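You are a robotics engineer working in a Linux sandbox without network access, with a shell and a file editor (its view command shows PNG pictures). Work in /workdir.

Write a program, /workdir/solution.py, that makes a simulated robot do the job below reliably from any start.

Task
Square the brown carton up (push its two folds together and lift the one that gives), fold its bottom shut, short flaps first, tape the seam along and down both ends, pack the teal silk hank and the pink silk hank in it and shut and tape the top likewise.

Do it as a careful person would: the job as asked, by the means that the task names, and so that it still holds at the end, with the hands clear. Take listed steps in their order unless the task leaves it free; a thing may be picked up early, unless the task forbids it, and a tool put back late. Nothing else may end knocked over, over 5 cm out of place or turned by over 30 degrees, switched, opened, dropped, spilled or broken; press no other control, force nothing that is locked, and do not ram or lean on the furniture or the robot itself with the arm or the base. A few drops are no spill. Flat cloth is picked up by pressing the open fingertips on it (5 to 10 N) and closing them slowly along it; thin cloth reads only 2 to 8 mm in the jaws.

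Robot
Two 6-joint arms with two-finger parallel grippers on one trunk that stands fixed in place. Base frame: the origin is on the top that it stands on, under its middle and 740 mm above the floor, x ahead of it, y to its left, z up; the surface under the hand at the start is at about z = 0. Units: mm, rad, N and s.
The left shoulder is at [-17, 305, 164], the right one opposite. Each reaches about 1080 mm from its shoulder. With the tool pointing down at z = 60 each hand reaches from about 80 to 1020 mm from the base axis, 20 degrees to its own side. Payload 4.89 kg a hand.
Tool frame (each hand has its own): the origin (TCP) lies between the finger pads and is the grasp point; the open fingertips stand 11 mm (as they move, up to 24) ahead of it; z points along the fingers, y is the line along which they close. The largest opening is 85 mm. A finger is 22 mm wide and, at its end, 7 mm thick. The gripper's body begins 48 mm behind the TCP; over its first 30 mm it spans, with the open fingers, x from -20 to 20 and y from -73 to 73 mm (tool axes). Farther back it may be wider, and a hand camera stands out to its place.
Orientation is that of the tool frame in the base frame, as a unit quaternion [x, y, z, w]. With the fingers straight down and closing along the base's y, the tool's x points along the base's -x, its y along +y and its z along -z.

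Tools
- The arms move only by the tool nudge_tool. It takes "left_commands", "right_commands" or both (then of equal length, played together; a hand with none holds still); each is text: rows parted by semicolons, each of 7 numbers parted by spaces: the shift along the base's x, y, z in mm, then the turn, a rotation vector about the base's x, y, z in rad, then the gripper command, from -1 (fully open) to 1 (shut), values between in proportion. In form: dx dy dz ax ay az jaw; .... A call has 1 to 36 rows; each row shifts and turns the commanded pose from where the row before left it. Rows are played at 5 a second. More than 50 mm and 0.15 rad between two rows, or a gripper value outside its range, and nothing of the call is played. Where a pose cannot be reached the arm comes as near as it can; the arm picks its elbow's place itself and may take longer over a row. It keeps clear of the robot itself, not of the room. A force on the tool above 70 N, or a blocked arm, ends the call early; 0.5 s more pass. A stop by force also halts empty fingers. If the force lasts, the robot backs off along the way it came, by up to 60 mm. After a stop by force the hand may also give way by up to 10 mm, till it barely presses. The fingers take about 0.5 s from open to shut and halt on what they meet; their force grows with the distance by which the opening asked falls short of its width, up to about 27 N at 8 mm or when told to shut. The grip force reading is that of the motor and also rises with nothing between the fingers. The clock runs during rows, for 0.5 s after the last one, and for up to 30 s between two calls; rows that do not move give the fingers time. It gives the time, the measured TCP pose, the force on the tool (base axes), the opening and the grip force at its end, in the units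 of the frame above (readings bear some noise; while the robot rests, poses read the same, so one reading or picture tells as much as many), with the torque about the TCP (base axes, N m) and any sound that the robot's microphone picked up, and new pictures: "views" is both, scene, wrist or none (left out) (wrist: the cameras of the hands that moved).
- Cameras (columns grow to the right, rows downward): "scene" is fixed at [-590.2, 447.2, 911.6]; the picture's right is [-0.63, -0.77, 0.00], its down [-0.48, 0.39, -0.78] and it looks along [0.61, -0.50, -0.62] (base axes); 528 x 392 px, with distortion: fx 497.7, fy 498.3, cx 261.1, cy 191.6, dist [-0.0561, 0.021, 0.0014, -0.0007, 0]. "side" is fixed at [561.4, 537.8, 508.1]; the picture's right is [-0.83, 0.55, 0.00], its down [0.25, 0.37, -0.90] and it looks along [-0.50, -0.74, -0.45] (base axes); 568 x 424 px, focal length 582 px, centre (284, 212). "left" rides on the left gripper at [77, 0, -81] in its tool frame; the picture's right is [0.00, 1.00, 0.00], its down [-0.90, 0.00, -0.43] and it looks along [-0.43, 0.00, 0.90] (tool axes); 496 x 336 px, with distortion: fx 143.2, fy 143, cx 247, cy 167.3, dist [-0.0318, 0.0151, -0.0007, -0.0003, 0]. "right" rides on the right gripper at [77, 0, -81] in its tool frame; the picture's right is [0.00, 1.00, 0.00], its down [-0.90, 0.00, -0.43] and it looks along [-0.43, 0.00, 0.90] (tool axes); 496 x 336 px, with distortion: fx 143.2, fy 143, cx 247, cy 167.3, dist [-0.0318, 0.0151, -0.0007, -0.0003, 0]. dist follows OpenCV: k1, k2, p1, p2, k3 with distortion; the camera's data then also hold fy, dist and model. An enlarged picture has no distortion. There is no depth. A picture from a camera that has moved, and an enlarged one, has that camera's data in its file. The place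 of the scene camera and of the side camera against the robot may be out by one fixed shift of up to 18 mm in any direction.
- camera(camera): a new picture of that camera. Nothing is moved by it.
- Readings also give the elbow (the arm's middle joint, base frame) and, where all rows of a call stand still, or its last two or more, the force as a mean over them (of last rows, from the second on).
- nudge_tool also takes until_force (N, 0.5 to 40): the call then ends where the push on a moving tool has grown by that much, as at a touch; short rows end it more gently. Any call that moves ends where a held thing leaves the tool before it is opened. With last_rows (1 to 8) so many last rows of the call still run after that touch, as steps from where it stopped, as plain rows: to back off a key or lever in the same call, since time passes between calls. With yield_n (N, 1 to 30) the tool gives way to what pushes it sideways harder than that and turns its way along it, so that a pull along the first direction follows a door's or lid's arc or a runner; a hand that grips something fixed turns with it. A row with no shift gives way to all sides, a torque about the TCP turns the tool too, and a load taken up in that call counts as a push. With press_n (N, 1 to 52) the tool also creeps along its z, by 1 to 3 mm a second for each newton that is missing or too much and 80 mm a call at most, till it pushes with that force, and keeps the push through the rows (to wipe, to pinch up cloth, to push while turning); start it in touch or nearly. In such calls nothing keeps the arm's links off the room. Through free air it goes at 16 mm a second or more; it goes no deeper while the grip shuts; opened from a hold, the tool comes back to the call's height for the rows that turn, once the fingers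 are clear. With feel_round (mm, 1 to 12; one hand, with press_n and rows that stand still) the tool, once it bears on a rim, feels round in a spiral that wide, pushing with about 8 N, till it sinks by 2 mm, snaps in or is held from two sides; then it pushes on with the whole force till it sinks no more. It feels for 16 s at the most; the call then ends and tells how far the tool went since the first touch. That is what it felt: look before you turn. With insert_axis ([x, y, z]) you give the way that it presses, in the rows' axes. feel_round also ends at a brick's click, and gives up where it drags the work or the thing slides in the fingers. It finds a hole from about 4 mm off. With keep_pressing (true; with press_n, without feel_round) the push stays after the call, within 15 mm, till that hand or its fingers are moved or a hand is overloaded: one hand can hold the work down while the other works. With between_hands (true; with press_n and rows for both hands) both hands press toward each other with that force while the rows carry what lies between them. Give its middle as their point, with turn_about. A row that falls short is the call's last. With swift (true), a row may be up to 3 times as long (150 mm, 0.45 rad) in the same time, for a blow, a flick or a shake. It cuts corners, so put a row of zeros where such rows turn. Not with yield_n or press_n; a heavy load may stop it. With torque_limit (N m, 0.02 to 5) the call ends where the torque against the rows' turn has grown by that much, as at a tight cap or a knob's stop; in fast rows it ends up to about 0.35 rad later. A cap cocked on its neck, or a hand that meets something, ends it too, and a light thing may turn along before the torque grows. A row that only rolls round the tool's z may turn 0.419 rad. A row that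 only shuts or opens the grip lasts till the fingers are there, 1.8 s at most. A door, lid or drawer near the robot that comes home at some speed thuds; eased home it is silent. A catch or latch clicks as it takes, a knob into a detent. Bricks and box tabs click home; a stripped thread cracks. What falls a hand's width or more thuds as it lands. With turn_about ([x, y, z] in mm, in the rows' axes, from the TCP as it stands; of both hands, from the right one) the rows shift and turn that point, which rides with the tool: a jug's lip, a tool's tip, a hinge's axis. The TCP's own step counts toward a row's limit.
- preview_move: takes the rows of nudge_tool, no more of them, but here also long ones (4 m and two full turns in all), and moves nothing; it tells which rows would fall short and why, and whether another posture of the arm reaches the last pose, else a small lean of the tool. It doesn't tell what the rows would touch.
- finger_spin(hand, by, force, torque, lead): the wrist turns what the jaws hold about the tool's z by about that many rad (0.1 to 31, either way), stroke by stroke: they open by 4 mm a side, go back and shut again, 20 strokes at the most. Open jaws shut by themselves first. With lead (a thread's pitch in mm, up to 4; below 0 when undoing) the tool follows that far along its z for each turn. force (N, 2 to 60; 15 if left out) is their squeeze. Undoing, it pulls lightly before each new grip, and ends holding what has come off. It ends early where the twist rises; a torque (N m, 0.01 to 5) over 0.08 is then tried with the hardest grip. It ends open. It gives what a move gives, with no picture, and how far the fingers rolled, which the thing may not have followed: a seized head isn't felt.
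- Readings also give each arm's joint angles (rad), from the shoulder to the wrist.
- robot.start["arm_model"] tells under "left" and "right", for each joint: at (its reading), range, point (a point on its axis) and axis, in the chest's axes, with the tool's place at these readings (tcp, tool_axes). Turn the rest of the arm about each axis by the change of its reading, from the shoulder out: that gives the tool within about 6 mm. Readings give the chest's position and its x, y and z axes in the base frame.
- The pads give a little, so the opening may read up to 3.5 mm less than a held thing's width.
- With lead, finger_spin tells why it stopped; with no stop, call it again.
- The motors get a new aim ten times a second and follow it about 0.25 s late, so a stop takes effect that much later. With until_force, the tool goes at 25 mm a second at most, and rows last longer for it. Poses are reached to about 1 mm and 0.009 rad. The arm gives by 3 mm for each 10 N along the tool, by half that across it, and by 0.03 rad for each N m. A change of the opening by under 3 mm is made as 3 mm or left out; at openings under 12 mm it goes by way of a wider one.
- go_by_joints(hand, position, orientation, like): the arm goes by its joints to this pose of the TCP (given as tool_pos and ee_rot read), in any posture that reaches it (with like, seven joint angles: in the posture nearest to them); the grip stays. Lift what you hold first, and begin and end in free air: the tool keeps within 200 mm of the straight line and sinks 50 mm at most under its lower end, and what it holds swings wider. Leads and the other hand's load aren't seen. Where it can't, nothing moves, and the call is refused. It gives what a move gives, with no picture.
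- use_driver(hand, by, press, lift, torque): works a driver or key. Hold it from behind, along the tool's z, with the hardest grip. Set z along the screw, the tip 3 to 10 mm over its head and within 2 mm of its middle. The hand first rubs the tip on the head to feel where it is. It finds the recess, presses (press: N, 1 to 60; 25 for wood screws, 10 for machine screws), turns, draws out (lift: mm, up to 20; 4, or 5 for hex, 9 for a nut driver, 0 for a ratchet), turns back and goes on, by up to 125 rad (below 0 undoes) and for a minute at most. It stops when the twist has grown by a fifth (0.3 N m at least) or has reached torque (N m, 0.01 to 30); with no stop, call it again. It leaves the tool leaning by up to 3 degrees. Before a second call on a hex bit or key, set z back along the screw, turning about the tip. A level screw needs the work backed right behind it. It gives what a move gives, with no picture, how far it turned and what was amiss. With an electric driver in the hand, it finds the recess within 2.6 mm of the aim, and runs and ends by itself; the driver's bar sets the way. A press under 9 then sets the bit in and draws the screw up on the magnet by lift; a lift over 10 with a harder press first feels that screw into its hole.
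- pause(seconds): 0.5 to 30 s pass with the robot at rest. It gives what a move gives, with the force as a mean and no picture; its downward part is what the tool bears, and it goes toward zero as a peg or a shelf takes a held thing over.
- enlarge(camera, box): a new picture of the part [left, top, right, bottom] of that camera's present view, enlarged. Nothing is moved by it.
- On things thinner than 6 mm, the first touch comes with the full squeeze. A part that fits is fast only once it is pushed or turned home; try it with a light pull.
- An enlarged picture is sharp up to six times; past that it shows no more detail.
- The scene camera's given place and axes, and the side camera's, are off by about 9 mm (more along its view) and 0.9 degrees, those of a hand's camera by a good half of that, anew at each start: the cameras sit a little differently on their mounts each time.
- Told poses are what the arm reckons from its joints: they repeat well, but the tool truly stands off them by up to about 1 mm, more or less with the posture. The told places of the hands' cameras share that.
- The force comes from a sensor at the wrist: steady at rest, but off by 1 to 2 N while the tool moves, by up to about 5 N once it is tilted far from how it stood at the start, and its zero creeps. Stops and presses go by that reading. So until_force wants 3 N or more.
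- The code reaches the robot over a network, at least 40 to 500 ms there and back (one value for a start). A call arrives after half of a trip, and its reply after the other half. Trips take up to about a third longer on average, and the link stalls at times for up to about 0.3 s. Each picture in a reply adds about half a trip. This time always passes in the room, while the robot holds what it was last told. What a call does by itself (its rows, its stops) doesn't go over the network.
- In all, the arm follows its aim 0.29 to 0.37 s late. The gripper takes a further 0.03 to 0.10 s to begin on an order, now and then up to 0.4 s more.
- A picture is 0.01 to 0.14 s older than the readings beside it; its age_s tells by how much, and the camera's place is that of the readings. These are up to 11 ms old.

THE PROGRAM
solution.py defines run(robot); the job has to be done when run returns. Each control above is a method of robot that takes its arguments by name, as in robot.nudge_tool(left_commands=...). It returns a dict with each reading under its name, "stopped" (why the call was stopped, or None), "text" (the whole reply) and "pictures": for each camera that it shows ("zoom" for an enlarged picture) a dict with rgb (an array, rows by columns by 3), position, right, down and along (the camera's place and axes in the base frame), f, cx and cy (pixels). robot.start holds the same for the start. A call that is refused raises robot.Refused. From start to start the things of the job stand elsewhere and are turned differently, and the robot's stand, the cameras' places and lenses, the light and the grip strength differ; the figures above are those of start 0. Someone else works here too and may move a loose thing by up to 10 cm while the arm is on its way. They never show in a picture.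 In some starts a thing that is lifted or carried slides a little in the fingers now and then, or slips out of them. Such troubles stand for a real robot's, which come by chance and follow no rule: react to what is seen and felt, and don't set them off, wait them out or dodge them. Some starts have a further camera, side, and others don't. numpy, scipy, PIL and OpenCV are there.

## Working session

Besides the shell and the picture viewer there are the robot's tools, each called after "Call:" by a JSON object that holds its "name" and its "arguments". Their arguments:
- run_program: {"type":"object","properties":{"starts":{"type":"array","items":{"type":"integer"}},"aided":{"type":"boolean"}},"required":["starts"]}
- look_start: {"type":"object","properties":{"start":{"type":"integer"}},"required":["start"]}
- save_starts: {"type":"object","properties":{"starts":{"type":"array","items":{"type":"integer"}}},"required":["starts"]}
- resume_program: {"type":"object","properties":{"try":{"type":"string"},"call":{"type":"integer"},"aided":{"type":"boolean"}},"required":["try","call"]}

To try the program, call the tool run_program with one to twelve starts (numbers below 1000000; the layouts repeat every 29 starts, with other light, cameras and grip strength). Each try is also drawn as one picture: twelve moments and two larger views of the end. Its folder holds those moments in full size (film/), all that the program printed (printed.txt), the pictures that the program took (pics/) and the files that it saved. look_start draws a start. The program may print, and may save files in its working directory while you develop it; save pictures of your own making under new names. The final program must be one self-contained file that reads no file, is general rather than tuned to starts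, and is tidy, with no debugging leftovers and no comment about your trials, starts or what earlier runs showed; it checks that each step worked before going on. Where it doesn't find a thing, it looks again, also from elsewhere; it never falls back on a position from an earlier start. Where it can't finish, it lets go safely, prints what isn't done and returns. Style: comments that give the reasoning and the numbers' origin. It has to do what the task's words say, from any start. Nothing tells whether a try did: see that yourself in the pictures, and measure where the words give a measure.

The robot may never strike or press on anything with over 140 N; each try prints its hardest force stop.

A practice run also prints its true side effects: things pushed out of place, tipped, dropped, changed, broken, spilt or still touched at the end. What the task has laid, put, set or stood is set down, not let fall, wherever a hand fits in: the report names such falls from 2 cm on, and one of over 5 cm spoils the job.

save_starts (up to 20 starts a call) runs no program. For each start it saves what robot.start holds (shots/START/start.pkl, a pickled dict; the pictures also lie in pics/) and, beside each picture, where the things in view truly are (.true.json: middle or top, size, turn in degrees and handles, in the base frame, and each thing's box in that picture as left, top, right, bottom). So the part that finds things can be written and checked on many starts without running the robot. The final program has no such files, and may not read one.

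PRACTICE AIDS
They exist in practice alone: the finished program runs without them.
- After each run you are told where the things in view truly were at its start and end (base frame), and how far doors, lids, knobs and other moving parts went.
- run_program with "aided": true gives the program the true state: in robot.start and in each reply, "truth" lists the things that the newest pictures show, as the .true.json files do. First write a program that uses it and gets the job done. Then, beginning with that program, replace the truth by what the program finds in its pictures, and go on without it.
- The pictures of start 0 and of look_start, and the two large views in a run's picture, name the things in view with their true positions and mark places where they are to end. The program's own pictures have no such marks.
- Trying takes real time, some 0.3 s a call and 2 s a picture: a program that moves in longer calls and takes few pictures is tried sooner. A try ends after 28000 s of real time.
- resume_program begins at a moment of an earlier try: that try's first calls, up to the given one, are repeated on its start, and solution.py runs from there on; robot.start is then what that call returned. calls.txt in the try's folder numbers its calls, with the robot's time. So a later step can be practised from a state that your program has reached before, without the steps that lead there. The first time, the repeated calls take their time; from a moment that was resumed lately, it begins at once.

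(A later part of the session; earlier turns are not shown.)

View /tmp/scene.png

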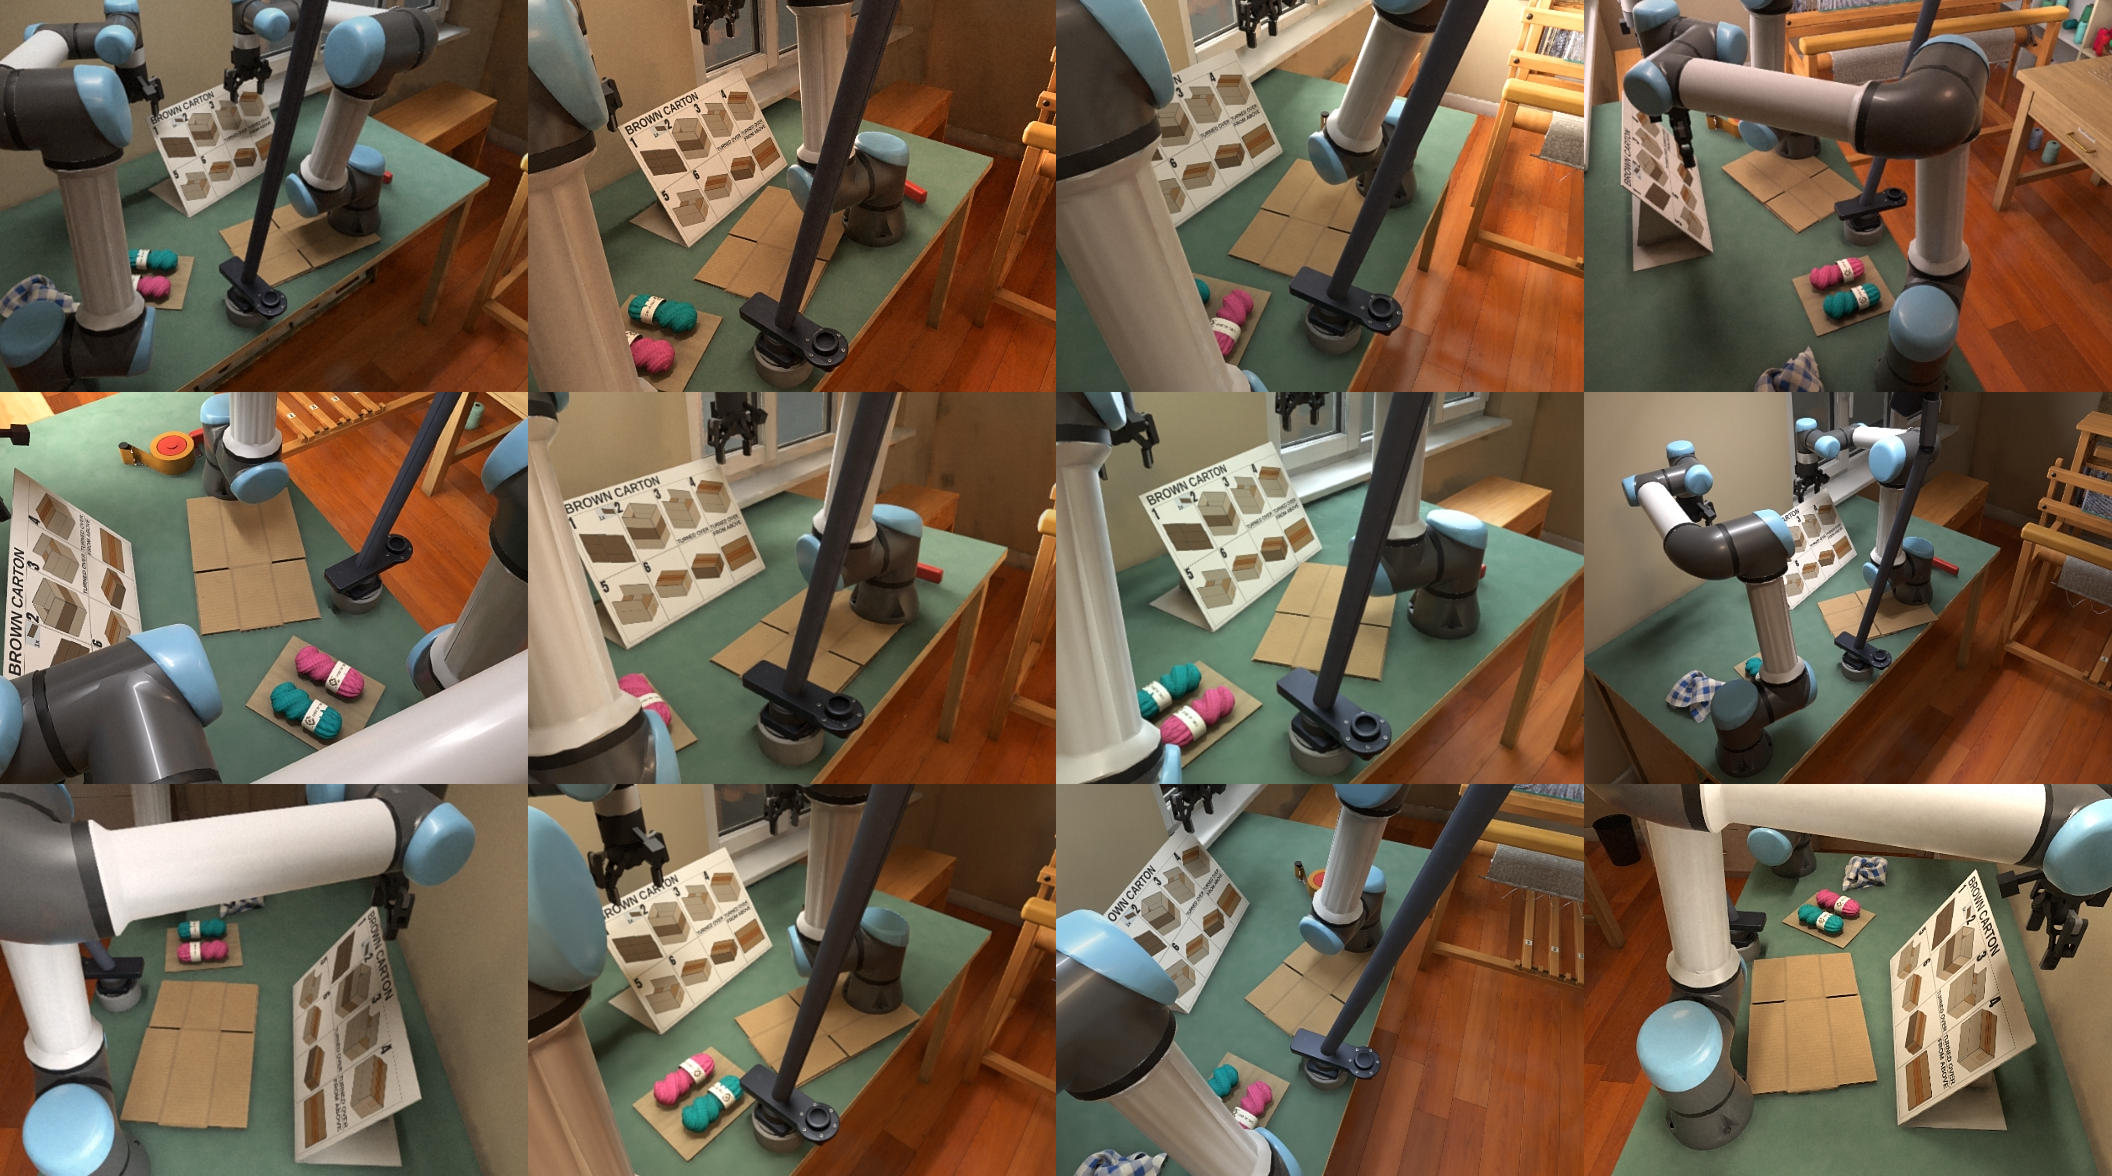

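```bash
cd /workdir; cat > /tmp/a.py <<'E'
import json,glob,pickle,numpy as np
for s in range(29):
    th={}
    for f in glob.glob(f'shots/{s}/pics/*.true.json'):
        for t in json.load(open(f))['things']: th[t['name']]=t
    d=pickle.load(open(f'shots/{s}/start.pkl','rb'))
    def g(n):
        t=th.get(n)
        if not t: return '-'.ljust(20)
        c=t.get('centre') or t.get('top')
        return f"{c[0]:5.0f}{c[1]:6.0f} y{t.get('yaw',0):5.0f}".ljust(20)
    print(f'{s:2d}',g('brown carton inside'),g('carton leaflet'),g('red tape gun'),g('teal silk hank'),g('pink silk hank'),[n for n in th if not any(k in n for k in('carton','hank','gun','board'))], d['scene']['position'].round(), d['scene']['rgb'].shape, d['left']['rgb'].shape,d['left']['f'], d['arm_model']['right']['point'][0], th['brown carton inside']['size'])
E
python3 /tmp/a.py
cat > solution.py <<'E'
import numpy as np, json
from PIL import Image
def run(robot):
    print(json.dumps(robot.start.get('truth'),indent=0)[:200])
    print(robot.start.keys())
    for i,(c,b) in enumerate([('scene',[0,50,220,260]),('scene',[30,90,130,180]),('scene',[110,60,210,170]),('scene',[60,160,160,260]),('scene',[140,130,240,220])]):
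        r=robot.enlarge(camera=c,box=b)
        print(r.keys(), r['text'])
        p=r['pictures']['zoom']
        Image.fromarray(p['rgb']).save(f'z{i}.png')
    print(dir(robot))
E
```

```text
Traceback (most recent call last):
  File "/tmp/a.py", line 12, in <module>
    print(f'{s:2d}',g('brown carton inside'),g('carton leaflet'),g('red tape gun'),g('teal silk hank'),g('pink silk hank'),[n for n in th if not any(k in n for k in('carton','hank','gun','board'))], d['scene']['position'].round(), d['scene']['rgb'].shape, d['left']['rgb'].shape,d['left']['f'], d['arm_model']['right']['point'][0], th['brown carton inside']['size'])
                                                                                                                                                                                                       ~^^^^^^^^^
KeyError: 'scene'
```

Call:
{"name": "run_program", "arguments": {"starts": [5], "aided": true}}

```text
start 5: the program ran to its end; ended at 3 s after 5 calls; force stops 0; side effects: none; picture: runs/003_start5/film.png
truly, at the start (base frame, mm): brown carton middle [115.0, -170.0, 2.0], turned -90.0 degrees; teal silk hank middle [240.0, 187.0, 27.0], turned -15.0 degrees; brown carton inside top [75.0, -170.0, 79.0], turned -90.0 degrees; pink silk hank middle [218.0, 104.0, 27.0], turned -15.0 degrees; carton leaflet middle [480.0, -200.0, 133.0], turned -90.0 degrees; brown carton right top flap middle [195.0, -355.0, 4.0], turned to -0.0 degrees (shut 90.0, open 0.0); brown carton back top flap middle [199.0, -320.0, 11.0], turned to 0.0 degrees (shut 90.0, open 0.0); red tape gun middle [151.0, -570.0, 29.0], turned 0.0 degrees
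truly, at the end (base frame, mm): brown carton middle [115.0, -170.0, 2.0], turned -90.0 degrees; teal silk hank middle [240.0, 187.0, 27.0], turned -15.0 degrees; brown carton inside top [75.0, -170.0, 79.0], turned -90.0 degrees; pink silk hank middle [218.0, 104.0, 27.0], turned -15.0 degrees; carton leaflet middle [480.0, -200.0, 133.0], turned -90.0 degrees; brown carton right top flap middle [195.0, -355.0, 4.0], turned to -0.0 degrees (shut 90.0, open 0.0); brown carton back top flap middle [199.0, -320.0, 11.0], turned to 0.0 degrees (shut 90.0, open 0.0); red tape gun middle [151.0, -570.0, 29.0], turned 0.0 degrees
truly, parts that move: brown carton right top flap turns from 90 (shut) to 0 (open) degrees: -0 at the start, -0 to -0 on the way, -0 at the end; brown carton back top flap turns from 90 (shut) to 0 (open) degrees: 0 at the start, 0 to 0 on the way, 0 at the end
[
{
"name": "brown carton",
"centre": [
115.0,
-170.0,
2.0
],
"size": [
220.0,
91.0,
4.0
],
"yaw": -90.0,
"tilt": 0,
"foot_top_z": [
0.0,
4.0
]
},
{
"name": "teal silk hank",
"centre": [
240.0,
187.0,
dict_keys(['stopped', 'text', 't', 'left_tool_pos', 'left_ee_rot', 'left_wrist_force', 'left_wrist_torque', 'left_gripper_width', 'left_finger_force', 'left_joint angles', 'left_elbow', 'right_tool_pos', 'right_ee_rot', 'right_wrist_force', 'right_wrist_torque', 'right_gripper_width', 'right_finger_force', 'right_joint angles', 'right_elbow', 'chest position', 'chest axes', 'truth', 'pictures', 'arm_model'])
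dict_keys(['stopped', 'text', '1.84 times; it has an f, cx and cy of its own', 'truth', 'pictures']) 1.84 times; it has an f, cx and cy of its own
dict_keys(['stopped', 'text', '4.30 times; it has an f, cx and cy of its own', 'truth', 'pictures']) 4.30 times; it has an f, cx and cy of its own
dict_keys(['stopped', 'text', '3.53 times; it has an f, cx and cy of its own', 'truth', 'pictures']) 3.53 times; it has an f, cx and cy of its own
dict_keys(['stopped', 'text', '3.90 times; it has an f, cx and cy of its own', 'truth', 'pictures']) 3.90 times; it has an f, cx and cy of its own
dict_keys(['stopped', 'text', '4.35 times; it has an f, cx and cy of its own', 'truth', 'pictures']) 4.35 times; it has an f, cx and cy of its own
['Refused', '__class__', '__delattr__', '__dict__', '__dir__', '__doc__', '__eq__', '__firstlineno__', '__format__', '__ge__', '__getattr__', '__getattribute__', '__getstate__', '__gt__', '__hash__', '__init__', '__init_subclass__', '__le__', '__lt__', '__module__', '__ne__', '__new__', '__reduce__', '__reduce_ex__', '__repr__', '__setattr__', '__sizeof__', '__static_attributes__', '__str__', '__subclasshook__', '__weakref__', '_answer', '_n', 'start']
```

```bash
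cd /workdir; sed -i "s/d\['scene'\]/d['pictures']['scene']/g; s/d\['left'\]/d['pictures']['left']/g" /tmp/a.py; python3 /tmp/a.py; ls -R runs/003_start5; cat runs/003_start5/calls.txt
```

```text
 0    83  -178 y -100     482  -266 y  -82     254  -604 y    2     256   104 y -133     193   163 y -133   [] [-590.  447.  912.] (392, 528, 3) (336, 496, 3) 143.2 [60.0, -420.0, 0.0] [208.0, 138.0]
 1   142  -186 y  -76     468  -302 y  -84   -                      229    68 y -160     200   149 y -160   [] [-318.  389.  699.] (392, 528, 3) (336, 496, 3) 143.2 [60.0, -420.0, 0.0] [208.0, 138.0]
 2   124  -178 y  -84     494  -242 y  -99     183  -546 y   -2     243   109 y  -79     159    92 y  -79   [] [-182.  396.  692.] (392, 528, 3) (336, 496, 3) 143.2 [60.0, -420.0, 0.0] [208.0, 138.0]
 3    59  -213 y  -67     474  -265 y  -91     159  -586 y    3     112   214 y    3     117   128 y    3   [] [385. 848. 942.] (392, 528, 3) (336, 496, 3) 143.2 [60.0, -420.0, 0.0] [208.0, 138.0]
 4   131  -117 y -111     503  -190 y -106   -                      232   165 y  -63     156   126 y  -63   ['blue towel'] [467. 394. 886.] (392, 528, 3) (336, 496, 3) 143.2 [60.0, -420.0, 0.0] [208.0, 138.0]
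 5    75  -170 y  -90     480  -200 y  -90     151  -570 y    0     240   187 y  -15     218   104 y  -15   [] [-320.  427.  597.] (392, 528, 3) (336, 496, 3) 143.2 [60.0, -420.0, 0.0] [208.0, 138.0]
 6   156  -224 y  -58     497  -226 y  -76     223  -589 y   -1     250   120 y  -85     165   112 y  -85   [] [-356.  364.  626.] (392, 528, 3) (336, 496, 3) 143.2 [60.0, -420.0, 0.0] [208.0, 138.0]
 7   113  -173 y -121     459  -284 y  -87   -                      204   212 y  -11     188   128 y  -11   [] [-611.  865. 1180.] (392, 528, 3) (336, 496, 3) 143.2 [60.0, -420.0, 0.0] [208.0, 138.0]
 8   168   -72 y  -95     504  -201 y  -94   -                      187   208 y    5     195   123 y    5   ['blue towel'] [ 312. -672.  794.] (392, 528, 3) (336, 496, 3) 143.2 [60.0, -420.0, 0.0] [208.0, 138.0]
 9    82  -200 y -107     468  -204 y  -85     254  -590 y   18     118    52 y   88     204    50 y   88   [] [-297.  328.  731.] (392, 528, 3) (336, 496, 3) 143.2 [60.0, -420.0, 0.0] [208.0, 138.0]
10    80  -156 y -108     493  -213 y  -84     179  -578 y    7     200   147 y  -96     115   156 y  -96   [] [-124.  340.  837.] (392, 528, 3) (336, 496, 3) 143.2 [60.0, -420.0, 0.0] [208.0, 138.0]
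11   143  -124 y  -78     481  -208 y  -87   -                      189   113 y  152     228   190 y  152   ['blue towel'] [ 316. -738.  694.] (392, 528, 3) (336, 496, 3) 143.2 [60.0, -420.0, 0.0] [208.0, 138.0]
12    88  -192 y -110     482  -243 y  -80     252  -590 y   13     181   130 y   92     267   133 y   92   [] [-200.  242.  855.] (392, 528, 3) (336, 496, 3) 143.2 [60.0, -420.0, 0.0] [208.0, 138.0]
13   134  -222 y  -67     501  -257 y  -85     192  -554 y   -1     195    33 y -178     192   119 y -178   [] [-189.  119.  875.] (392, 528, 3) (336, 496, 3) 143.2 [60.0, -420.0, 0.0] [208.0, 138.0]
14    75  -170 y  -90     480  -200 y  -90     151  -570 y    0     124    77 y   94     210    83 y   94   [] [-198.  264.  877.] (392, 528, 3) (336, 496, 3) 143.2 [60.0, -420.0, 0.0] [208.0, 138.0]
15   117  -165 y  -90     503  -250 y  -84   -                      259   170 y  -43     200   107 y  -43   ['blue towel'] [-204.  412.  734.] (392, 528, 3) (336, 496, 3) 143.2 [60.0, -420.0, 0.0] [208.0, 138.0]
16    94  -175 y  -93     454  -209 y  -96     219  -596 y   11     248   129 y  -75     165   106 y  -75   [] [-510.  886. 1227.] (392, 528, 3) (336, 496, 3) 143.2 [60.0, -420.0, 0.0] [208.0, 138.0]
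17    79  -156 y -111     490  -206 y  -86     228  -606 y    2     244   153 y  -73     162   128 y  -73   [] [587. 467. 641.] (392, 528, 3) (336, 496, 3) 143.2 [60.0, -420.0, 0.0] [208.0, 138.0]
18   113  -200 y  -70     475  -203 y  -83     178  -561 y    7     228    84 y    3     232    -2 y    3   [] [-133.  292.  733.] (392, 528, 3) (336, 496, 3) 143.2 [60.0, -420.0, 0.0] [208.0, 138.0]
19   134  -189 y -123     488  -194 y  -88   -                      252   123 y  -61     176    82 y  -61   [] [550. 841. 887.] (392, 528, 3) (336, 496, 3) 143.2 [60.0, -420.0, 0.0] [208.0, 138.0]
20    98  -187 y  -83     501  -244 y -108     202  -604 y   -6     231    94 y -125     160   144 y -125   [] [111. 658. 627.] (392, 528, 3) (336, 496, 3) 143.2 [60.0, -420.0, 0.0] [208.0, 138.0]
21   149  -147 y  -83     463  -268 y  -80   -                      179   101 y  107     262   126 y  107   ['blue towel'] [-224.  289.  849.] (392, 528, 3) (336, 496, 3) 143.2 [60.0, -420.0, 0.0] [208.0, 138.0]
22   132  -156 y  -84     501  -192 y  -91   -                      165   100 y  119     240   141 y  119   [] [356. 691. 619.] (392, 528, 3) (336, 496, 3) 143.2 [60.0, -420.0, 0.0] [208.0, 138.0]
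23    66  -208 y  -91     459  -255 y  -84     200  -591 y   -3     192   159 y   33     238    86 y   33   [] [ 308.  312. 1348.] (392, 528, 3) (336, 496, 3) 143.2 [60.0, -420.0, 0.0] [208.0, 138.0]
24   148  -176 y  -81     458  -186 y  -90     115  -617 y   10     233    33 y -173     223   119 y -173   [] [412. 328. 844.] (392, 528, 3) (336, 496, 3) 143.2 [60.0, -420.0, 0.0] [208.0, 138.0]
25   116  -176 y  -85     482  -247 y  -78     137  -580 y   11     233    85 y  -91     147    87 y  -91   [] [-236.  382.  648.] (392, 528, 3) (336, 496, 3) 143.2 [60.0, -420.0, 0.0] [208.0, 138.0]
26   114  -114 y -108     495  -242 y  -89   -                      143   122 y   86     229   116 y   86   ['blue towel'] [-240.  357.  731.] (392, 528, 3) (336, 496, 3) 143.2 [60.0, -420.0, 0.0] [208.0, 138.0]
27   105  -156 y  -93     466  -305 y  -99     146  -565 y   -9     189   101 y   -1     188    15 y   -1   [] [-84. 220. 873.] (392, 528, 3) (336, 496, 3) 143.2 [60.0, -420.0, 0.0] [208.0, 138.0]
28   126  -182 y  -79     462  -276 y  -92     181  -573 y    5      78   205 y    2      81   119 y    2   [] [-364.  445.  658.] (392, 528, 3) (336, 496, 3) 143.2 [60.0, -420.0, 0.0] [208.0, 138.0]
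runs/003_start5:
calls.txt
film
film.png
pics
printed.txt
solution.py
z0.png
z1.png
z2.png
z3.png
z4.png

runs/003_start5/film:
00_0s.png
01_0s.png
02_0s.png
03_0s.png
04_0s.png
05_0s.png
06_3s.png
07_3s.png
08_3s.png
09_3s.png
10_3s.png
11_3s.png

runs/003_start5/pics:
000_left.json
000_left.png
000_right.json
000_right.png
000_scene.json
000_scene.png
000_side.json
000_side.png
001_zoom.json
001_zoom.png
002_zoom.json
002_zoom.png
003_zoom.json
003_zoom.png
004_zoom.json
004_zoom.png
005_zoom.json
005_zoom.png
1 0.2 s enlarge
2 0.9 s enlarge
3 1.5 s enlarge
4 2.1 s enlarge
5 2.7 s enlarge
```

```bash
cd /workdir; cat > mont.py <<'E'
import sys
from PIL import Image, ImageDraw
out=sys.argv[1]; n=int(sys.argv[2]); fs=sys.argv[3:]
ims=[Image.open(f).convert('RGB') for f in fs]
w=max(i.width for i in ims); h=max(i.height for i in ims)
W=Image.new('RGB',(w*n,h*((len(ims)+n-1)//n)))
for k,i in enumerate(ims):
    ImageDraw.Draw(i).text((3,3),fs[k].split('/')[-1],fill=(255,255,0))
    W.paste(i,(w*(k%n),h*(k//n)))
W.save(out)
E
python3 mont.py /tmp/m.png 3 runs/003_start5/z?.png
```

```text
(no output)
```

View /tmp/m.png

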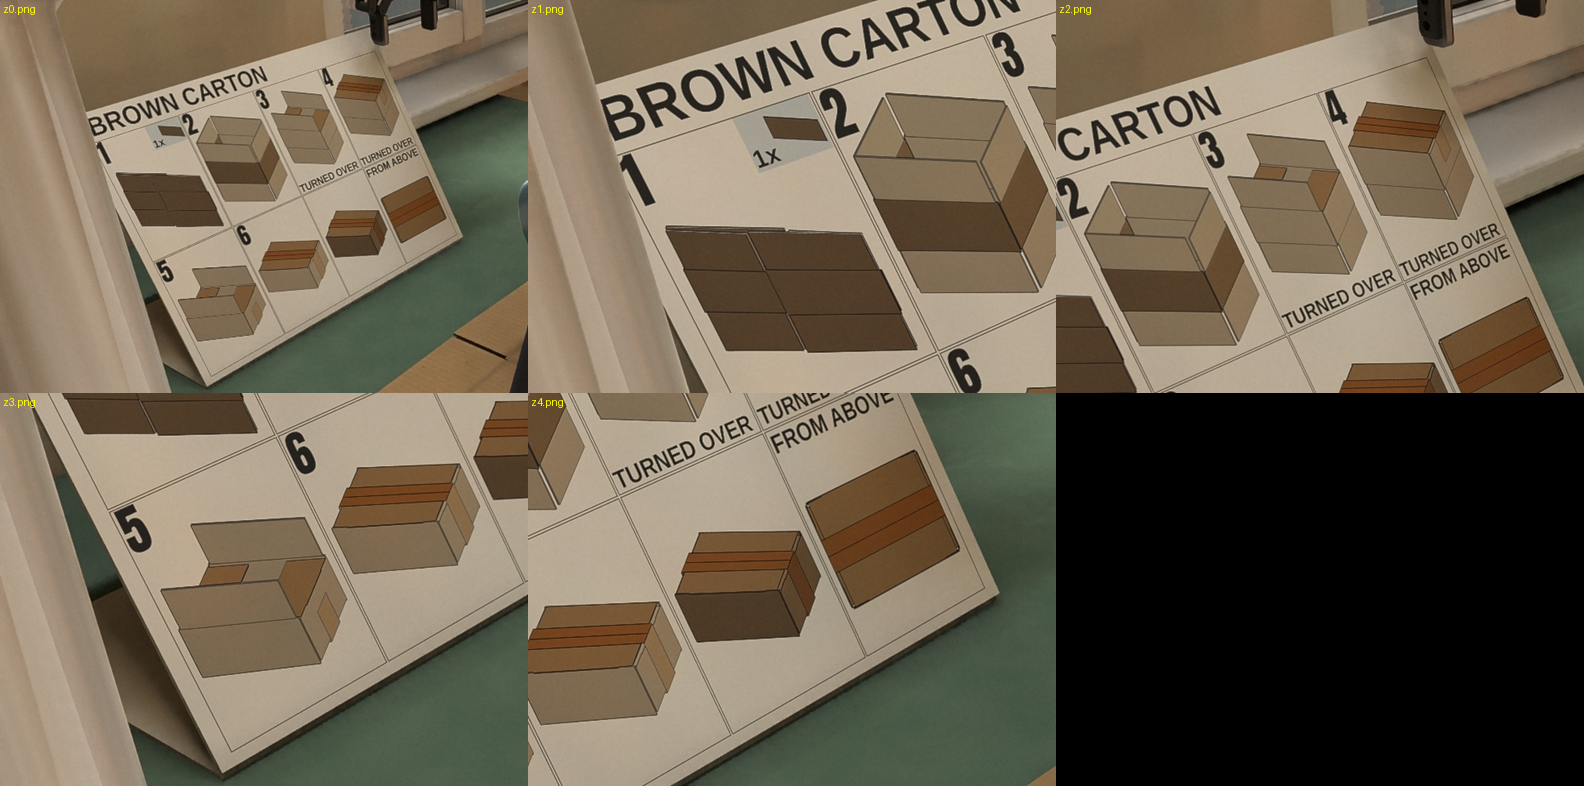

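```bash
cd /workdir; cat > /tmp/m.py <<'E'
from PIL import Image, ImageDraw
import json
L=[4,8,11,17,19,22,23,24]
W=Image.new('RGB',(440*4,326*4))
k=0
for i in L:
  for cam in ('scene','side'):
    im=Image.open(f'shots/{i}/pics/000_{cam}.png').resize((440,326))
    ImageDraw.Draw(im).text((3,3),f'{i} {cam}',fill=(255,255,0))
    W.paste(im,(440*(k%4),326*(k//4)));k+=1
W.save(f'/tmp/m.png')
for i in range(29): print(i,json.load(open(f'shots/{i}/pics/000_side.json'))['position'],end='; ')
E
python3 /tmp/m.py; python3 -c "import mujoco" ; pip list 2>/dev/null
```

```text
0 [561.4, 537.8, 508.1]; 1 [450.4, 703.3, 519.1]; 2 [519.0, 594.2, 468.0]; 3 [-547.7, 485.9, 314.0]; 4 [-7.8, -27.0, 1034.5]; 5 [582.8, 688.0, 305.6]; 6 [327.5, 734.9, 350.2]; 7 [596.4, 1009.2, 464.9]; 8 [-79.6, 158.3, 1019.0]; 9 [453.2, 923.9, 578.4]; 10 [-308.1, -737.4, 477.9]; 11 [-373.2, 480.1, 336.1]; 12 [530.4, 596.0, 399.2]; 13 [-479.6, 302.6, 346.3]; 14 [-553.2, -1129.9, 646.7]; 15 [540.8, -853.0, 427.5]; 16 [-370.3, 501.4, 415.1]; 17 [-503.7, -1043.7, 445.9]; 18 [-157.0, -775.5, 733.4]; 19 [-353.1, 470.1, 525.0]; 20 [-907.2, -1274.4, 641.6]; 21 [515.0, -1056.9, 329.3]; 22 [-389.1, 505.3, 414.6]; 23 [-492.3, 364.0, 477.9]; 24 [-882.3, -1894.8, 749.1]; 25 [558.0, 555.4, 461.1]; 26 [497.7, 646.2, 429.3]; 27 [336.5, -118.3, 1376.8]; 28 [492.6, 1070.9, 474.1]; 
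```

View /tmp/m.png

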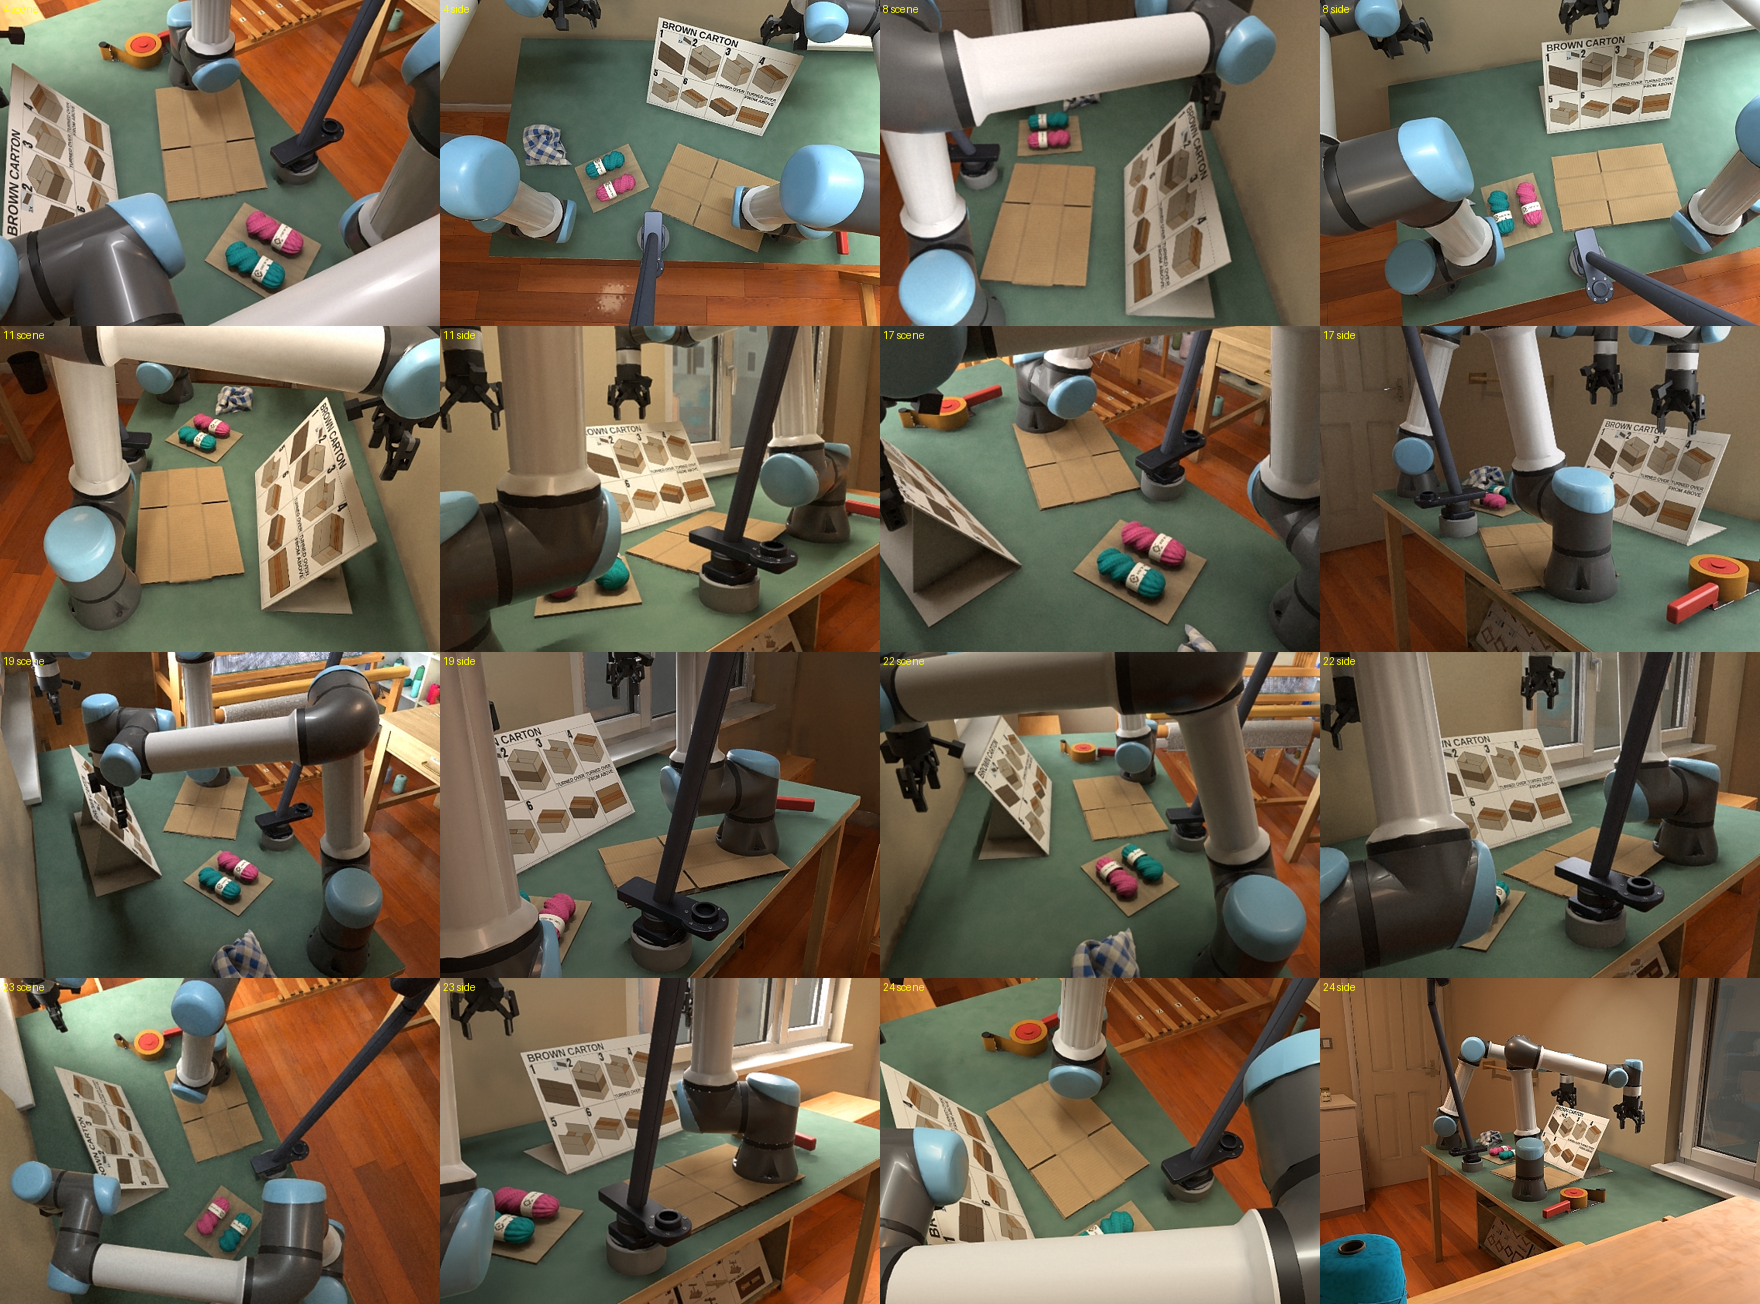

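```bash
cd /workdir; python3 --version; python3 -c "
import importlib
for m in ['numpy','scipy','cv2','PIL','matplotlib','numba','sklearn','skimage']:
    try: print(m,importlib.import_module(m).__version__)
    except Exception as e: print(m,'--')
"; which gcc g++ cc; python3 - <<'E'
import pickle,numpy as np
np.set_printoptions(suppress=True,precision=2)
for s in (0,5,8):
    d=pickle.load(open(f'/workdir/shots/{s}/start.pkl','rb'))
    from scipy.spatial.transform import Rotation as R
    for h in ('left','right'):
        m=d['arm_model'][h]
        P=np.array(m['point']);A=np.array(m['axis']);q=np.array(m['at'])
        T=np.eye(4);out=[]
        for i in range(7):
            if i==2: continue
            out.append((T[:3,:3]@P[i]+T[:3,3],T[:3,:3]@A[i]))
            r=R.from_rotvec(A[i]/np.linalg.norm(A[i])*(0-q[i])).as_matrix()
            M=np.eye(4);M[:3,:3]=r;M[:3,3]=P[i]-r@P[i];T=T@M
        print(s,h)
        for o in out: print('  ',o)
        print('  tcp',T[:3,:3]@m['tcp']+T[:3,3],(T[:3,:3]@np.array(m['tool_axes']).T).T.tolist().__repr__()[:0]);print((T[:3,:3]@np.array(m['tool_axes']).T))
E
```

```text
Python 3.13.15
numpy 2.3.5
scipy 1.16.1
cv2 4.12.0
PIL 12.3.0
matplotlib --
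numba --
sklearn --
skimage --
0 left
   (array([ 60., 420.,   0.]), array([ 0.,  0., -1.]))
   (array([ 59.97, 281.99,   0.  ]), array([-0.,  1.,  0.]))
   (array([ 60.02, 413.01, 425.01]), array([-0.,  1.,  0.]))
   (array([ 60.04, 413.06, 817.04]), array([ 0., -1., -0.]))
   (array([ 60.01, 286.01, 817.04]), array([1., 0., 0.]))
   (array([160.03, 185.99, 817.03]), array([ 0.,  1., -0.]))
  tcp [160.    43.99 817.04] 
[[-1.  0. -0.]
 [ 0. -0. -1.]
 [-0. -1.  0.]]
0 right
   (array([  60., -420.,    0.]), array([0., 0., 1.]))
   (array([  59.99, -282.03,    0.  ]), array([-0.,  1.,  0.]))
   (array([  60.03, -413.04,  425.05]), array([-0.,  1.,  0.]))
   (array([  60.1 , -412.97,  817.03]), array([ 0., -1., -0.]))
   (array([  60.15, -286.04,  817.03]), array([-1., -0.,  0.]))
   (array([ 160.14, -186.06,  817.09]), array([-0.,  1., -0.]))
  tcp [160.11 -43.96 817.08] 
[[-1.  0. -0.]
 [-0.  0.  1.]
 [ 0.  1. -0.]]
5 left
   (array([ 60., 420.,   0.]), array([ 0.,  0., -1.]))
   (array([ 59.95, 282.03,   0.  ]), array([-0.,  1.,  0.]))
   (array([ 59.97, 412.99, 425.04]), array([-0.,  1., -0.]))
   (array([ 59.98, 412.96, 817.04]), array([ 0., -1.,  0.]))
   (array([ 59.97, 285.96, 817.04]), array([1., 0., 0.]))
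   (array([160.  , 185.97, 817.06]), array([0., 1., 0.]))
  tcp [160.01  43.97 817.04] 
[[-1.  0. -0.]
 [ 0.  0. -1.]
 [-0. -1. -0.]]
5 right
   (array([  60., -420.,    0.]), array([0., 0., 1.]))
   (array([  60.05, -282.01,    0.  ]), array([0., 1., 0.]))
   (array([  60.02, -413.02,  425.09]), array([0., 1., 0.]))
   (array([  60.12, -412.96,  817.07]), array([-0., -1., -0.]))
   (array([  60.22, -285.98,  817.07]), array([-1.,  0., -0.]))
   (array([ 160.23, -185.99,  817.05]), array([ 0.,  1., -0.]))
  tcp [160.23 -43.99 817.08] 
[[-1. -0.  0.]
 [ 0.  0.  1.]
 [-0.  1. -0.]]
8 left
   (array([ 60., 420.,   0.]), array([ 0.,  0., -1.]))
   (array([ 60.05, 282.03,   0.  ]), array([-0.,  1.,  0.]))
   (array([ 59.95, 412.97, 424.99]), array([-0.,  1., -0.]))
   (array([ 59.94, 413.03, 817.05]), array([ 0., -1.,  0.]))
   (array([ 59.97, 285.96, 817.05]), array([ 1.,  0., -0.]))
   (array([159.9 , 185.98, 817.04]), array([-0.,  1., -0.]))
  tcp [159.93  43.98 817.02] 
[[-1. -0.  0.]
 [-0. -0. -1.]
 [ 0. -1.  0.]]
8 right
   (array([  60., -420.,    0.]), array([0., 0., 1.]))
   (array([  60.  , -282.05,    0.  ]), array([-0.,  1.,  0.]))
   (array([  60.07, -412.97,  425.04]), array([-0.,  1.,  0.]))
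   (array([  60.07, -413.02,  816.93]), array([ 0., -1., -0.]))
   (array([  60.12, -285.99,  816.93]), array([-1., -0.,  0.]))
   (array([ 160.15, -185.93,  816.94]), array([-0.,  1.,  0.]))
  tcp [160.09 -43.93 816.87] 
[[-1.  0. -0.]
 [-0. -0.  1.]
 [ 0.  1.  0.]]which: no gcc in (/usr/local/sbin:/usr/local/bin:/usr/sbin:/usr/bin:/sbin:/bin)
which: no g++ in (/usr/local/sbin:/usr/local/bin:/usr/sbin:/usr/bin:/sbin:/bin)
which: no cc in (/usr/local/sbin:/usr/local/bin:/usr/sbin:/usr/bin:/sbin:/bin)
```

```bash
mkdir -p /workdir/dev && cd /workdir/dev && cat > lib0.py <<'E'
import numpy as np, json, cv2, time
from PIL import Image
from scipy.spatial.transform import Rotation as Rot
np.set_printoptions(suppress=True, precision=1, linewidth=200)
HANDS=('left','right')
def V(*a): return np.array(a,float)
def unit(v): v=np.asarray(v,float); return v/np.linalg.norm(v)
def rot(axis,deg): return Rot.from_rotvec(unit(axis)*np.radians(deg)).as_matrix()
X,Y,Z=np.eye(3)
def frame(z,x):
    z=unit(z); x=unit(np.asarray(x,float)-np.dot(x,z)*z); return np.column_stack([x,np.cross(z,x),z])
def down(yaw=0): return rot(Z,yaw)@frame(-Z,-X)
def jawcmd(w): return float(np.clip(1-2*w/85.,-1,1))
class Bot:
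    def __init__(s,robot):
        s.r=robot; s.n=0
        s.last=robot.start
        if 'left_tool_pos' not in s.last: s.last=robot.pause(seconds=0.5)
        s.p={};s.R={};s.w={}
        for h in HANDS:
            s.sync(h); s.w[h]=0 if s.last[h+'_finger_force']>5 else min(85,s.last[h+'_gripper_width'])
    def pos(s,h): return np.array(s.last[h+'_tool_pos'],float)
    def ori(s,h): return Rot.from_quat(s.last[h+'_ee_rot']).as_matrix()
    def force(s,h): return np.array(s.last[h+'_wrist_force'],float)
    def width(s,h): return s.last[h+'_gripper_width']
    def sync(s,h): s.p[h]=s.pos(h); s.R[h]=s.ori(h)
    def log(s,tag='',hands=HANDS):
        L=s.last
        o=f"[{L['t']:.0f}] {tag}"
        for h in hands:
            e=np.degrees(Rot.from_matrix(s.ori(h)@s.R[h].T).magnitude())
            o+=f" | {h[0]} {s.pos(h)} e{s.pos(h)-s.p[h]} a{e:.1f} F{s.force(h)} w{s.width(h)}"
        if L['stopped']: o+=' STOP '+str(L['stopped'])
        print(o)
    def move(s,left=None,right=None,step=30.,ang=0.12,tag='',quiet=False,hold=0,**kw):
        """left/right: list of waypoints (p,R,w), None keeps."""
        W={h:(w if isinstance(w,list) else [w]) for h,w in (('left',left),('right',right)) if w is not None}
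        K=max(len(w) for w in W.values())
        cur={h:(s.p[h].copy(),s.R[h].copy(),s.w[h]) for h in W}
        seq=[]
        for k in range(K):
            nxt={}
            for h in W:
                w=tuple(W[h][min(k,len(W[h])-1)])+(None,None)
                nxt[h]=tuple(c if x is None else x for c,x in zip(cur[h],w))
            n=1
            for h in W:
                n=max(n,int(np.ceil(np.linalg.norm(nxt[h][0]-cur[h][0])/step-1e-6)),int(np.ceil(Rot.from_matrix(nxt[h][1]@cur[h][1].T).magnitude()/ang-1e-6)))
            for i in range(1,n+1):
                t=i/n
                seq.append({h:(cur[h][0]+(nxt[h][0]-cur[h][0])*t,Rot.from_rotvec(Rot.from_matrix(nxt[h][1]@cur[h][1].T).as_rotvec()*t).as_matrix()@cur[h][1],cur[h][2]+(nxt[h][2]-cur[h][2])*t) for h in W})
            cur=nxt
        seq+=[seq[-1]]*hold
        while seq:
            part,seq=seq[:36],seq[36:]
            a={}
            for h in W:
                rows=[]
                for st in part:
                    p,R,w=st[h]
                    d=p-s.p[h]; r=Rot.from_matrix(R@s.R[h].T).as_rotvec()
                    rows.append('%.3f %.3f %.3f %.5f %.5f %.5f %.4f'%(*d,*r,jawcmd(w)))
                    s.p[h],s.R[h],s.w[h]=np.array(p,float),R,w
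                a[h+'_commands']='; '.join(rows)
            s.last=s.r.nudge_tool(**a,**kw)
            if not quiet or s.last['stopped']: s.log(tag,list(W))
            extra=[l for l in s.last['text'].split('\n') if not l.startswith(('t:','left_','right_','chest'))]
            if extra: print('    >>',extra)
            if s.last['stopped']:
                for h in W: s.sync(h)
                return False
        return True
    def truth(s,names=None,r=None):
        T={t['name']:t for t in (r or s.last).get('truth',[])}
        o=''
        for n,t in T.items():
            if names and not any(k in n for k in names): continue
            if 'now' in t: o+=f" {n[13:]}={t['now']:.0f};"
            else: o+=f" {n}: {t.get('centre',t.get('top'))} yaw{t.get('yaw')} tilt{t.get('tilt')};"
        print('    T',o)
        return T
    def pic(s,cam,name=None,box=None):
        r=s.r.enlarge(camera=cam,box=[int(b) for b in box]) if box is not None else s.r.camera(camera=cam)
        p=r['pictures']['zoom' if box is not None else cam]
        s.lastpic=r
        if name:
            Image.fromarray(p['rgb']).save(name+'.png')
            json.dump({k:(v.tolist() if hasattr(v,'tolist') else v) for k,v in p.items() if k!='rgb'}|{'truth':r.get('truth'),'read':{k:v for k,v in s.last.items() if k.startswith(('left_','right_'))}},open(name+'.json','w'))
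        return p
    def zoom(s,cam,name,centre,radius):
        if not hasattr(s,'cams'): s.cams={}
        if cam not in s.cams or cam in HANDS:
            s.cams[cam]=s.r.start['pictures'][cam] if cam in s.r.start.get('pictures',{}) and cam not in HANDS else s.pic(cam)
        c=s.cams[cam]; d=np.asarray(centre,float)-c['position']; z=d@c['along']
        u=c['cx']+c['f']*(d@c['right'])/z; v=c['cy']+c['f']*(d@c['down'])/z; r=c['f']*radius/z
        H,Wd=c['rgb'].shape[:2]
        return s.pic(cam,name,[max(0,u-r*1.3),max(0,v-r),min(Wd,u+r*1.3),min(H,v+r)])
E
cat > mk <<'E'
#!/bin/bash
cd /workdir/dev; cat "$@" > ../solution.py; python3 -m py_compile ../solution.py
E
chmod +x mk
cat > e.py <<'E'
def run(robot):
    b=Bot(robot)
    b.move(right=[(b.p['right']*V(1,1,0)+V(0,0,340),),(V(400,-650,340),down(0)),(V(360,-640,150),down(0))])
    print(b.last['text'])
    Rv=down(0)@rot(Y,25.5)
    b.move(right=(V(370,-606,130),Rv))
    print(b.last['text'])
    b.pic('right','a0'); b.pic('right','a1',[130,60,366,250])
    b.pic('right','a2',[200,150,300,240])
    b.truth(r=b.lastpic)
    b.zoom('side','a3',V(228,-606,29),110)
    b.move(right=(V(450,-606,340),down(0)))
    b.zoom('scene','a4',V(280,-606,29),90)
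    b.move(right=(V(430,-606,80),Rv))
    b.pic('right','a5',[150,70,350,230])
E
./mk lib0.py e.py
```

```text
(no output)
```

Call:
{"name": "run_program", "arguments": {"starts": [17], "aided": true}}

```text
start 17: the program ran to its end; ended at 14 s after 10 calls; force stops 0; side effects: none; picture: runs/004_start17/film.png
truly, at the start (base frame, mm): brown carton middle [116.0, -170.0, 2.0], turned -111.0 degrees; teal silk hank middle [244.0, 153.0, 27.0], turned -73.0 degrees; brown carton inside top [79.0, -156.0, 79.0], turned -111.0 degrees; pink silk hank middle [162.0, 128.0, 27.0], turned -73.0 degrees; carton leaflet middle [490.0, -206.0, 133.0], turned -86.0 degrees; brown carton front top flap middle [194.0, -200.0, 2.0], turned to 0.0 degrees (shut 90.0, open 0.0); brown carton left top flap middle [203.0, -166.0, 8.0], turned to 0.0 degrees (shut 90.0, open 0.0); brown carton back top flap middle [141.0, -340.0, 11.0], turned to 0.0 degrees (shut 90.0, open 0.0); red tape gun middle [228.0, -606.0, 29.0], turned 2.0 degrees
truly, at the end (base frame, mm): brown carton middle [116.0, -170.0, 2.0], turned -111.0 degrees; teal silk hank middle [244.0, 153.0, 27.0], turned -73.0 degrees; brown carton inside top [79.0, -156.0, 79.0], turned -111.0 degrees; pink silk hank middle [162.0, 128.0, 27.0], turned -73.0 degrees; red tape gun middle [228.0, -606.0, 29.0], turned 2.0 degrees; carton leaflet middle [490.0, -206.0, 133.0], turned -86.0 degrees; brown carton back top flap middle [141.0, -340.0, 11.0], turned to 0.0 degrees (shut 90.0, open 0.0)
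truly, parts that move: brown carton front top flap turns from 90 (shut) to 0 (open) degrees: 0 at the start, 0 to 0 on the way, 0 at the end; brown carton left top flap turns from 90 (shut) to 0 (open) degrees: 0 at the start, 0 to 0 on the way, 0 at the end; brown carton back top flap turns from 90 (shut) to 0 (open) degrees: 0 at the start, 0 to 0 on the way, 0 at the end; brown carton back wall turns from 90 (shut) to 0 (open) degrees: 178 at the start, 178 to 178 on the way, 178 at the end; brown carton right top flap turns from 90 (shut) to 0 (open) degrees: -0 at the start, -0 to -0 on the way, -0 at the end
0 F[-0.2  0.1  0.8] w85.0
    >> ["right joints allow a turn about the tool's z of: [4.014, -1.92]"]
t: 5.2
left_tool_pos: [559.6, 47.8, 315.0]
left_ee_rot: [0.0, 1.0, 0.0, 0.0]
left_wrist_force: [0.0, -0.1, 0.3]
left_wrist_torque: [0.03, 0.0, -0.01]
left_gripper_width: 85.0
left_finger_force: 0.0
left_joint angles: [0.424, 0.278, 0.0, 1.332, 1.609, 1.571, 0.424]
left_elbow: [164.1, 366.0, 573.1]
right_tool_pos: [359.7, -640.3, 150.5]
right_ee_rot: [0.0, 1.0, 0.0, 0.0]
right_wrist_force: [-0.2, 0.1, 0.8]
right_wrist_torque: [-0.03, -0.02, 0.01]
right_gripper_width: 85.0
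right_finger_force: 0.1
right_joint angles: [-1.004, -0.234, 0.0, 2.297, 2.061, 1.571, -1.004]
right_elbow: [13.1, -333.0, 576.8]
right joints allow a turn about the tool's z of: [4.014, -1.92]
chest position: [-0.1, -0.0, 164.0]
chest axes: [[1.0, 0.0, 0.0], [0.0, 1.0, 0.0], [0.0, 0.0, 1.0]]
[7]  | r [ 369.7 -606.9  130.6] e[-0.3 -0.9  0.6] a0.2 F[0.5 0.1 1.5] w85.0
    >> ["right joints allow a turn about the tool's z of: [3.665, -2.269]"]
t: 6.8
left_tool_pos: [559.7, 47.9, 315.0]
left_ee_rot: [0.0, 1.0, 0.0, 0.0]
left_wrist_force: [0.1, -0.2, 0.5]
left_wrist_torque: [0.05, 0.01, 0.0]
left_gripper_width: 85.0
left_finger_force: 0.1
left_joint angles: [0.424, 0.279, 0.0, 1.332, 1.611, 1.571, 0.424]
left_elbow: [164.1, 366.0, 573.1]
right_tool_pos: [369.7, -606.9, 130.6]
right_ee_rot: [0.0, 0.975, -0.002, -0.221]
right_wrist_force: [0.5, 0.1, 1.5]
right_wrist_torque: [-0.04, -0.02, -0.01]
right_gripper_width: 85.0
right_finger_force: 0.0
right_joint angles: [-0.723, 0.014, 0.0, 2.11, 1.784, 1.862, -0.67]
right_elbow: [69.0, -418.9, 588.9]
right joints allow a turn about the tool's z of: [3.665, -2.269]
chest position: [-0.1, -0.0, 164.0]
chest axes: [[1.0, 0.0001, 0.0], [-0.0001, 1.0, 0.0], [0.0, 0.0, 1.0]]
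    T  brown carton: [116.0, -170.0, 2.0] yaw-111.0 tilt0; teal silk hank: [244.0, 153.0, 27.0] yaw-73.0 tilt0; brown carton inside: [79.0, -156.0, 79.0] yaw-111.0 tiltNone; pink silk hank: [162.0, 128.0, 27.0] yaw-73.0 tilt0; red tape gun: [228.0, -606.0, 29.0] yaw2.0 tilt0; carton leaflet: [490.0, -206.0, 133.0] yaw-86.0 tilt0; right top flap=-0; back top flap=0; back wall=178;
[11]  | r [ 449.5 -606.6  340. ] e[-0.5 -0.6  0. ] a0.2 F[-0.6 -0.4 -0.2] w85.0
    >> ["right joints allow a turn about the tool's z of: [3.665, -2.269]"]
[14]  | r [ 429.3 -606.9   79.3] e[-0.7 -0.9 -0.7] a0.4 F[ 1.3 -0.4  1.3] w85.0
    >> ["right joints allow a turn about the tool's z of: [3.665, -2.443]"]
```

```bash
cd /workdir; python3 mont.py /tmp/m.png 3 runs/004_start17/a?.png
```

```text
(no output)
```

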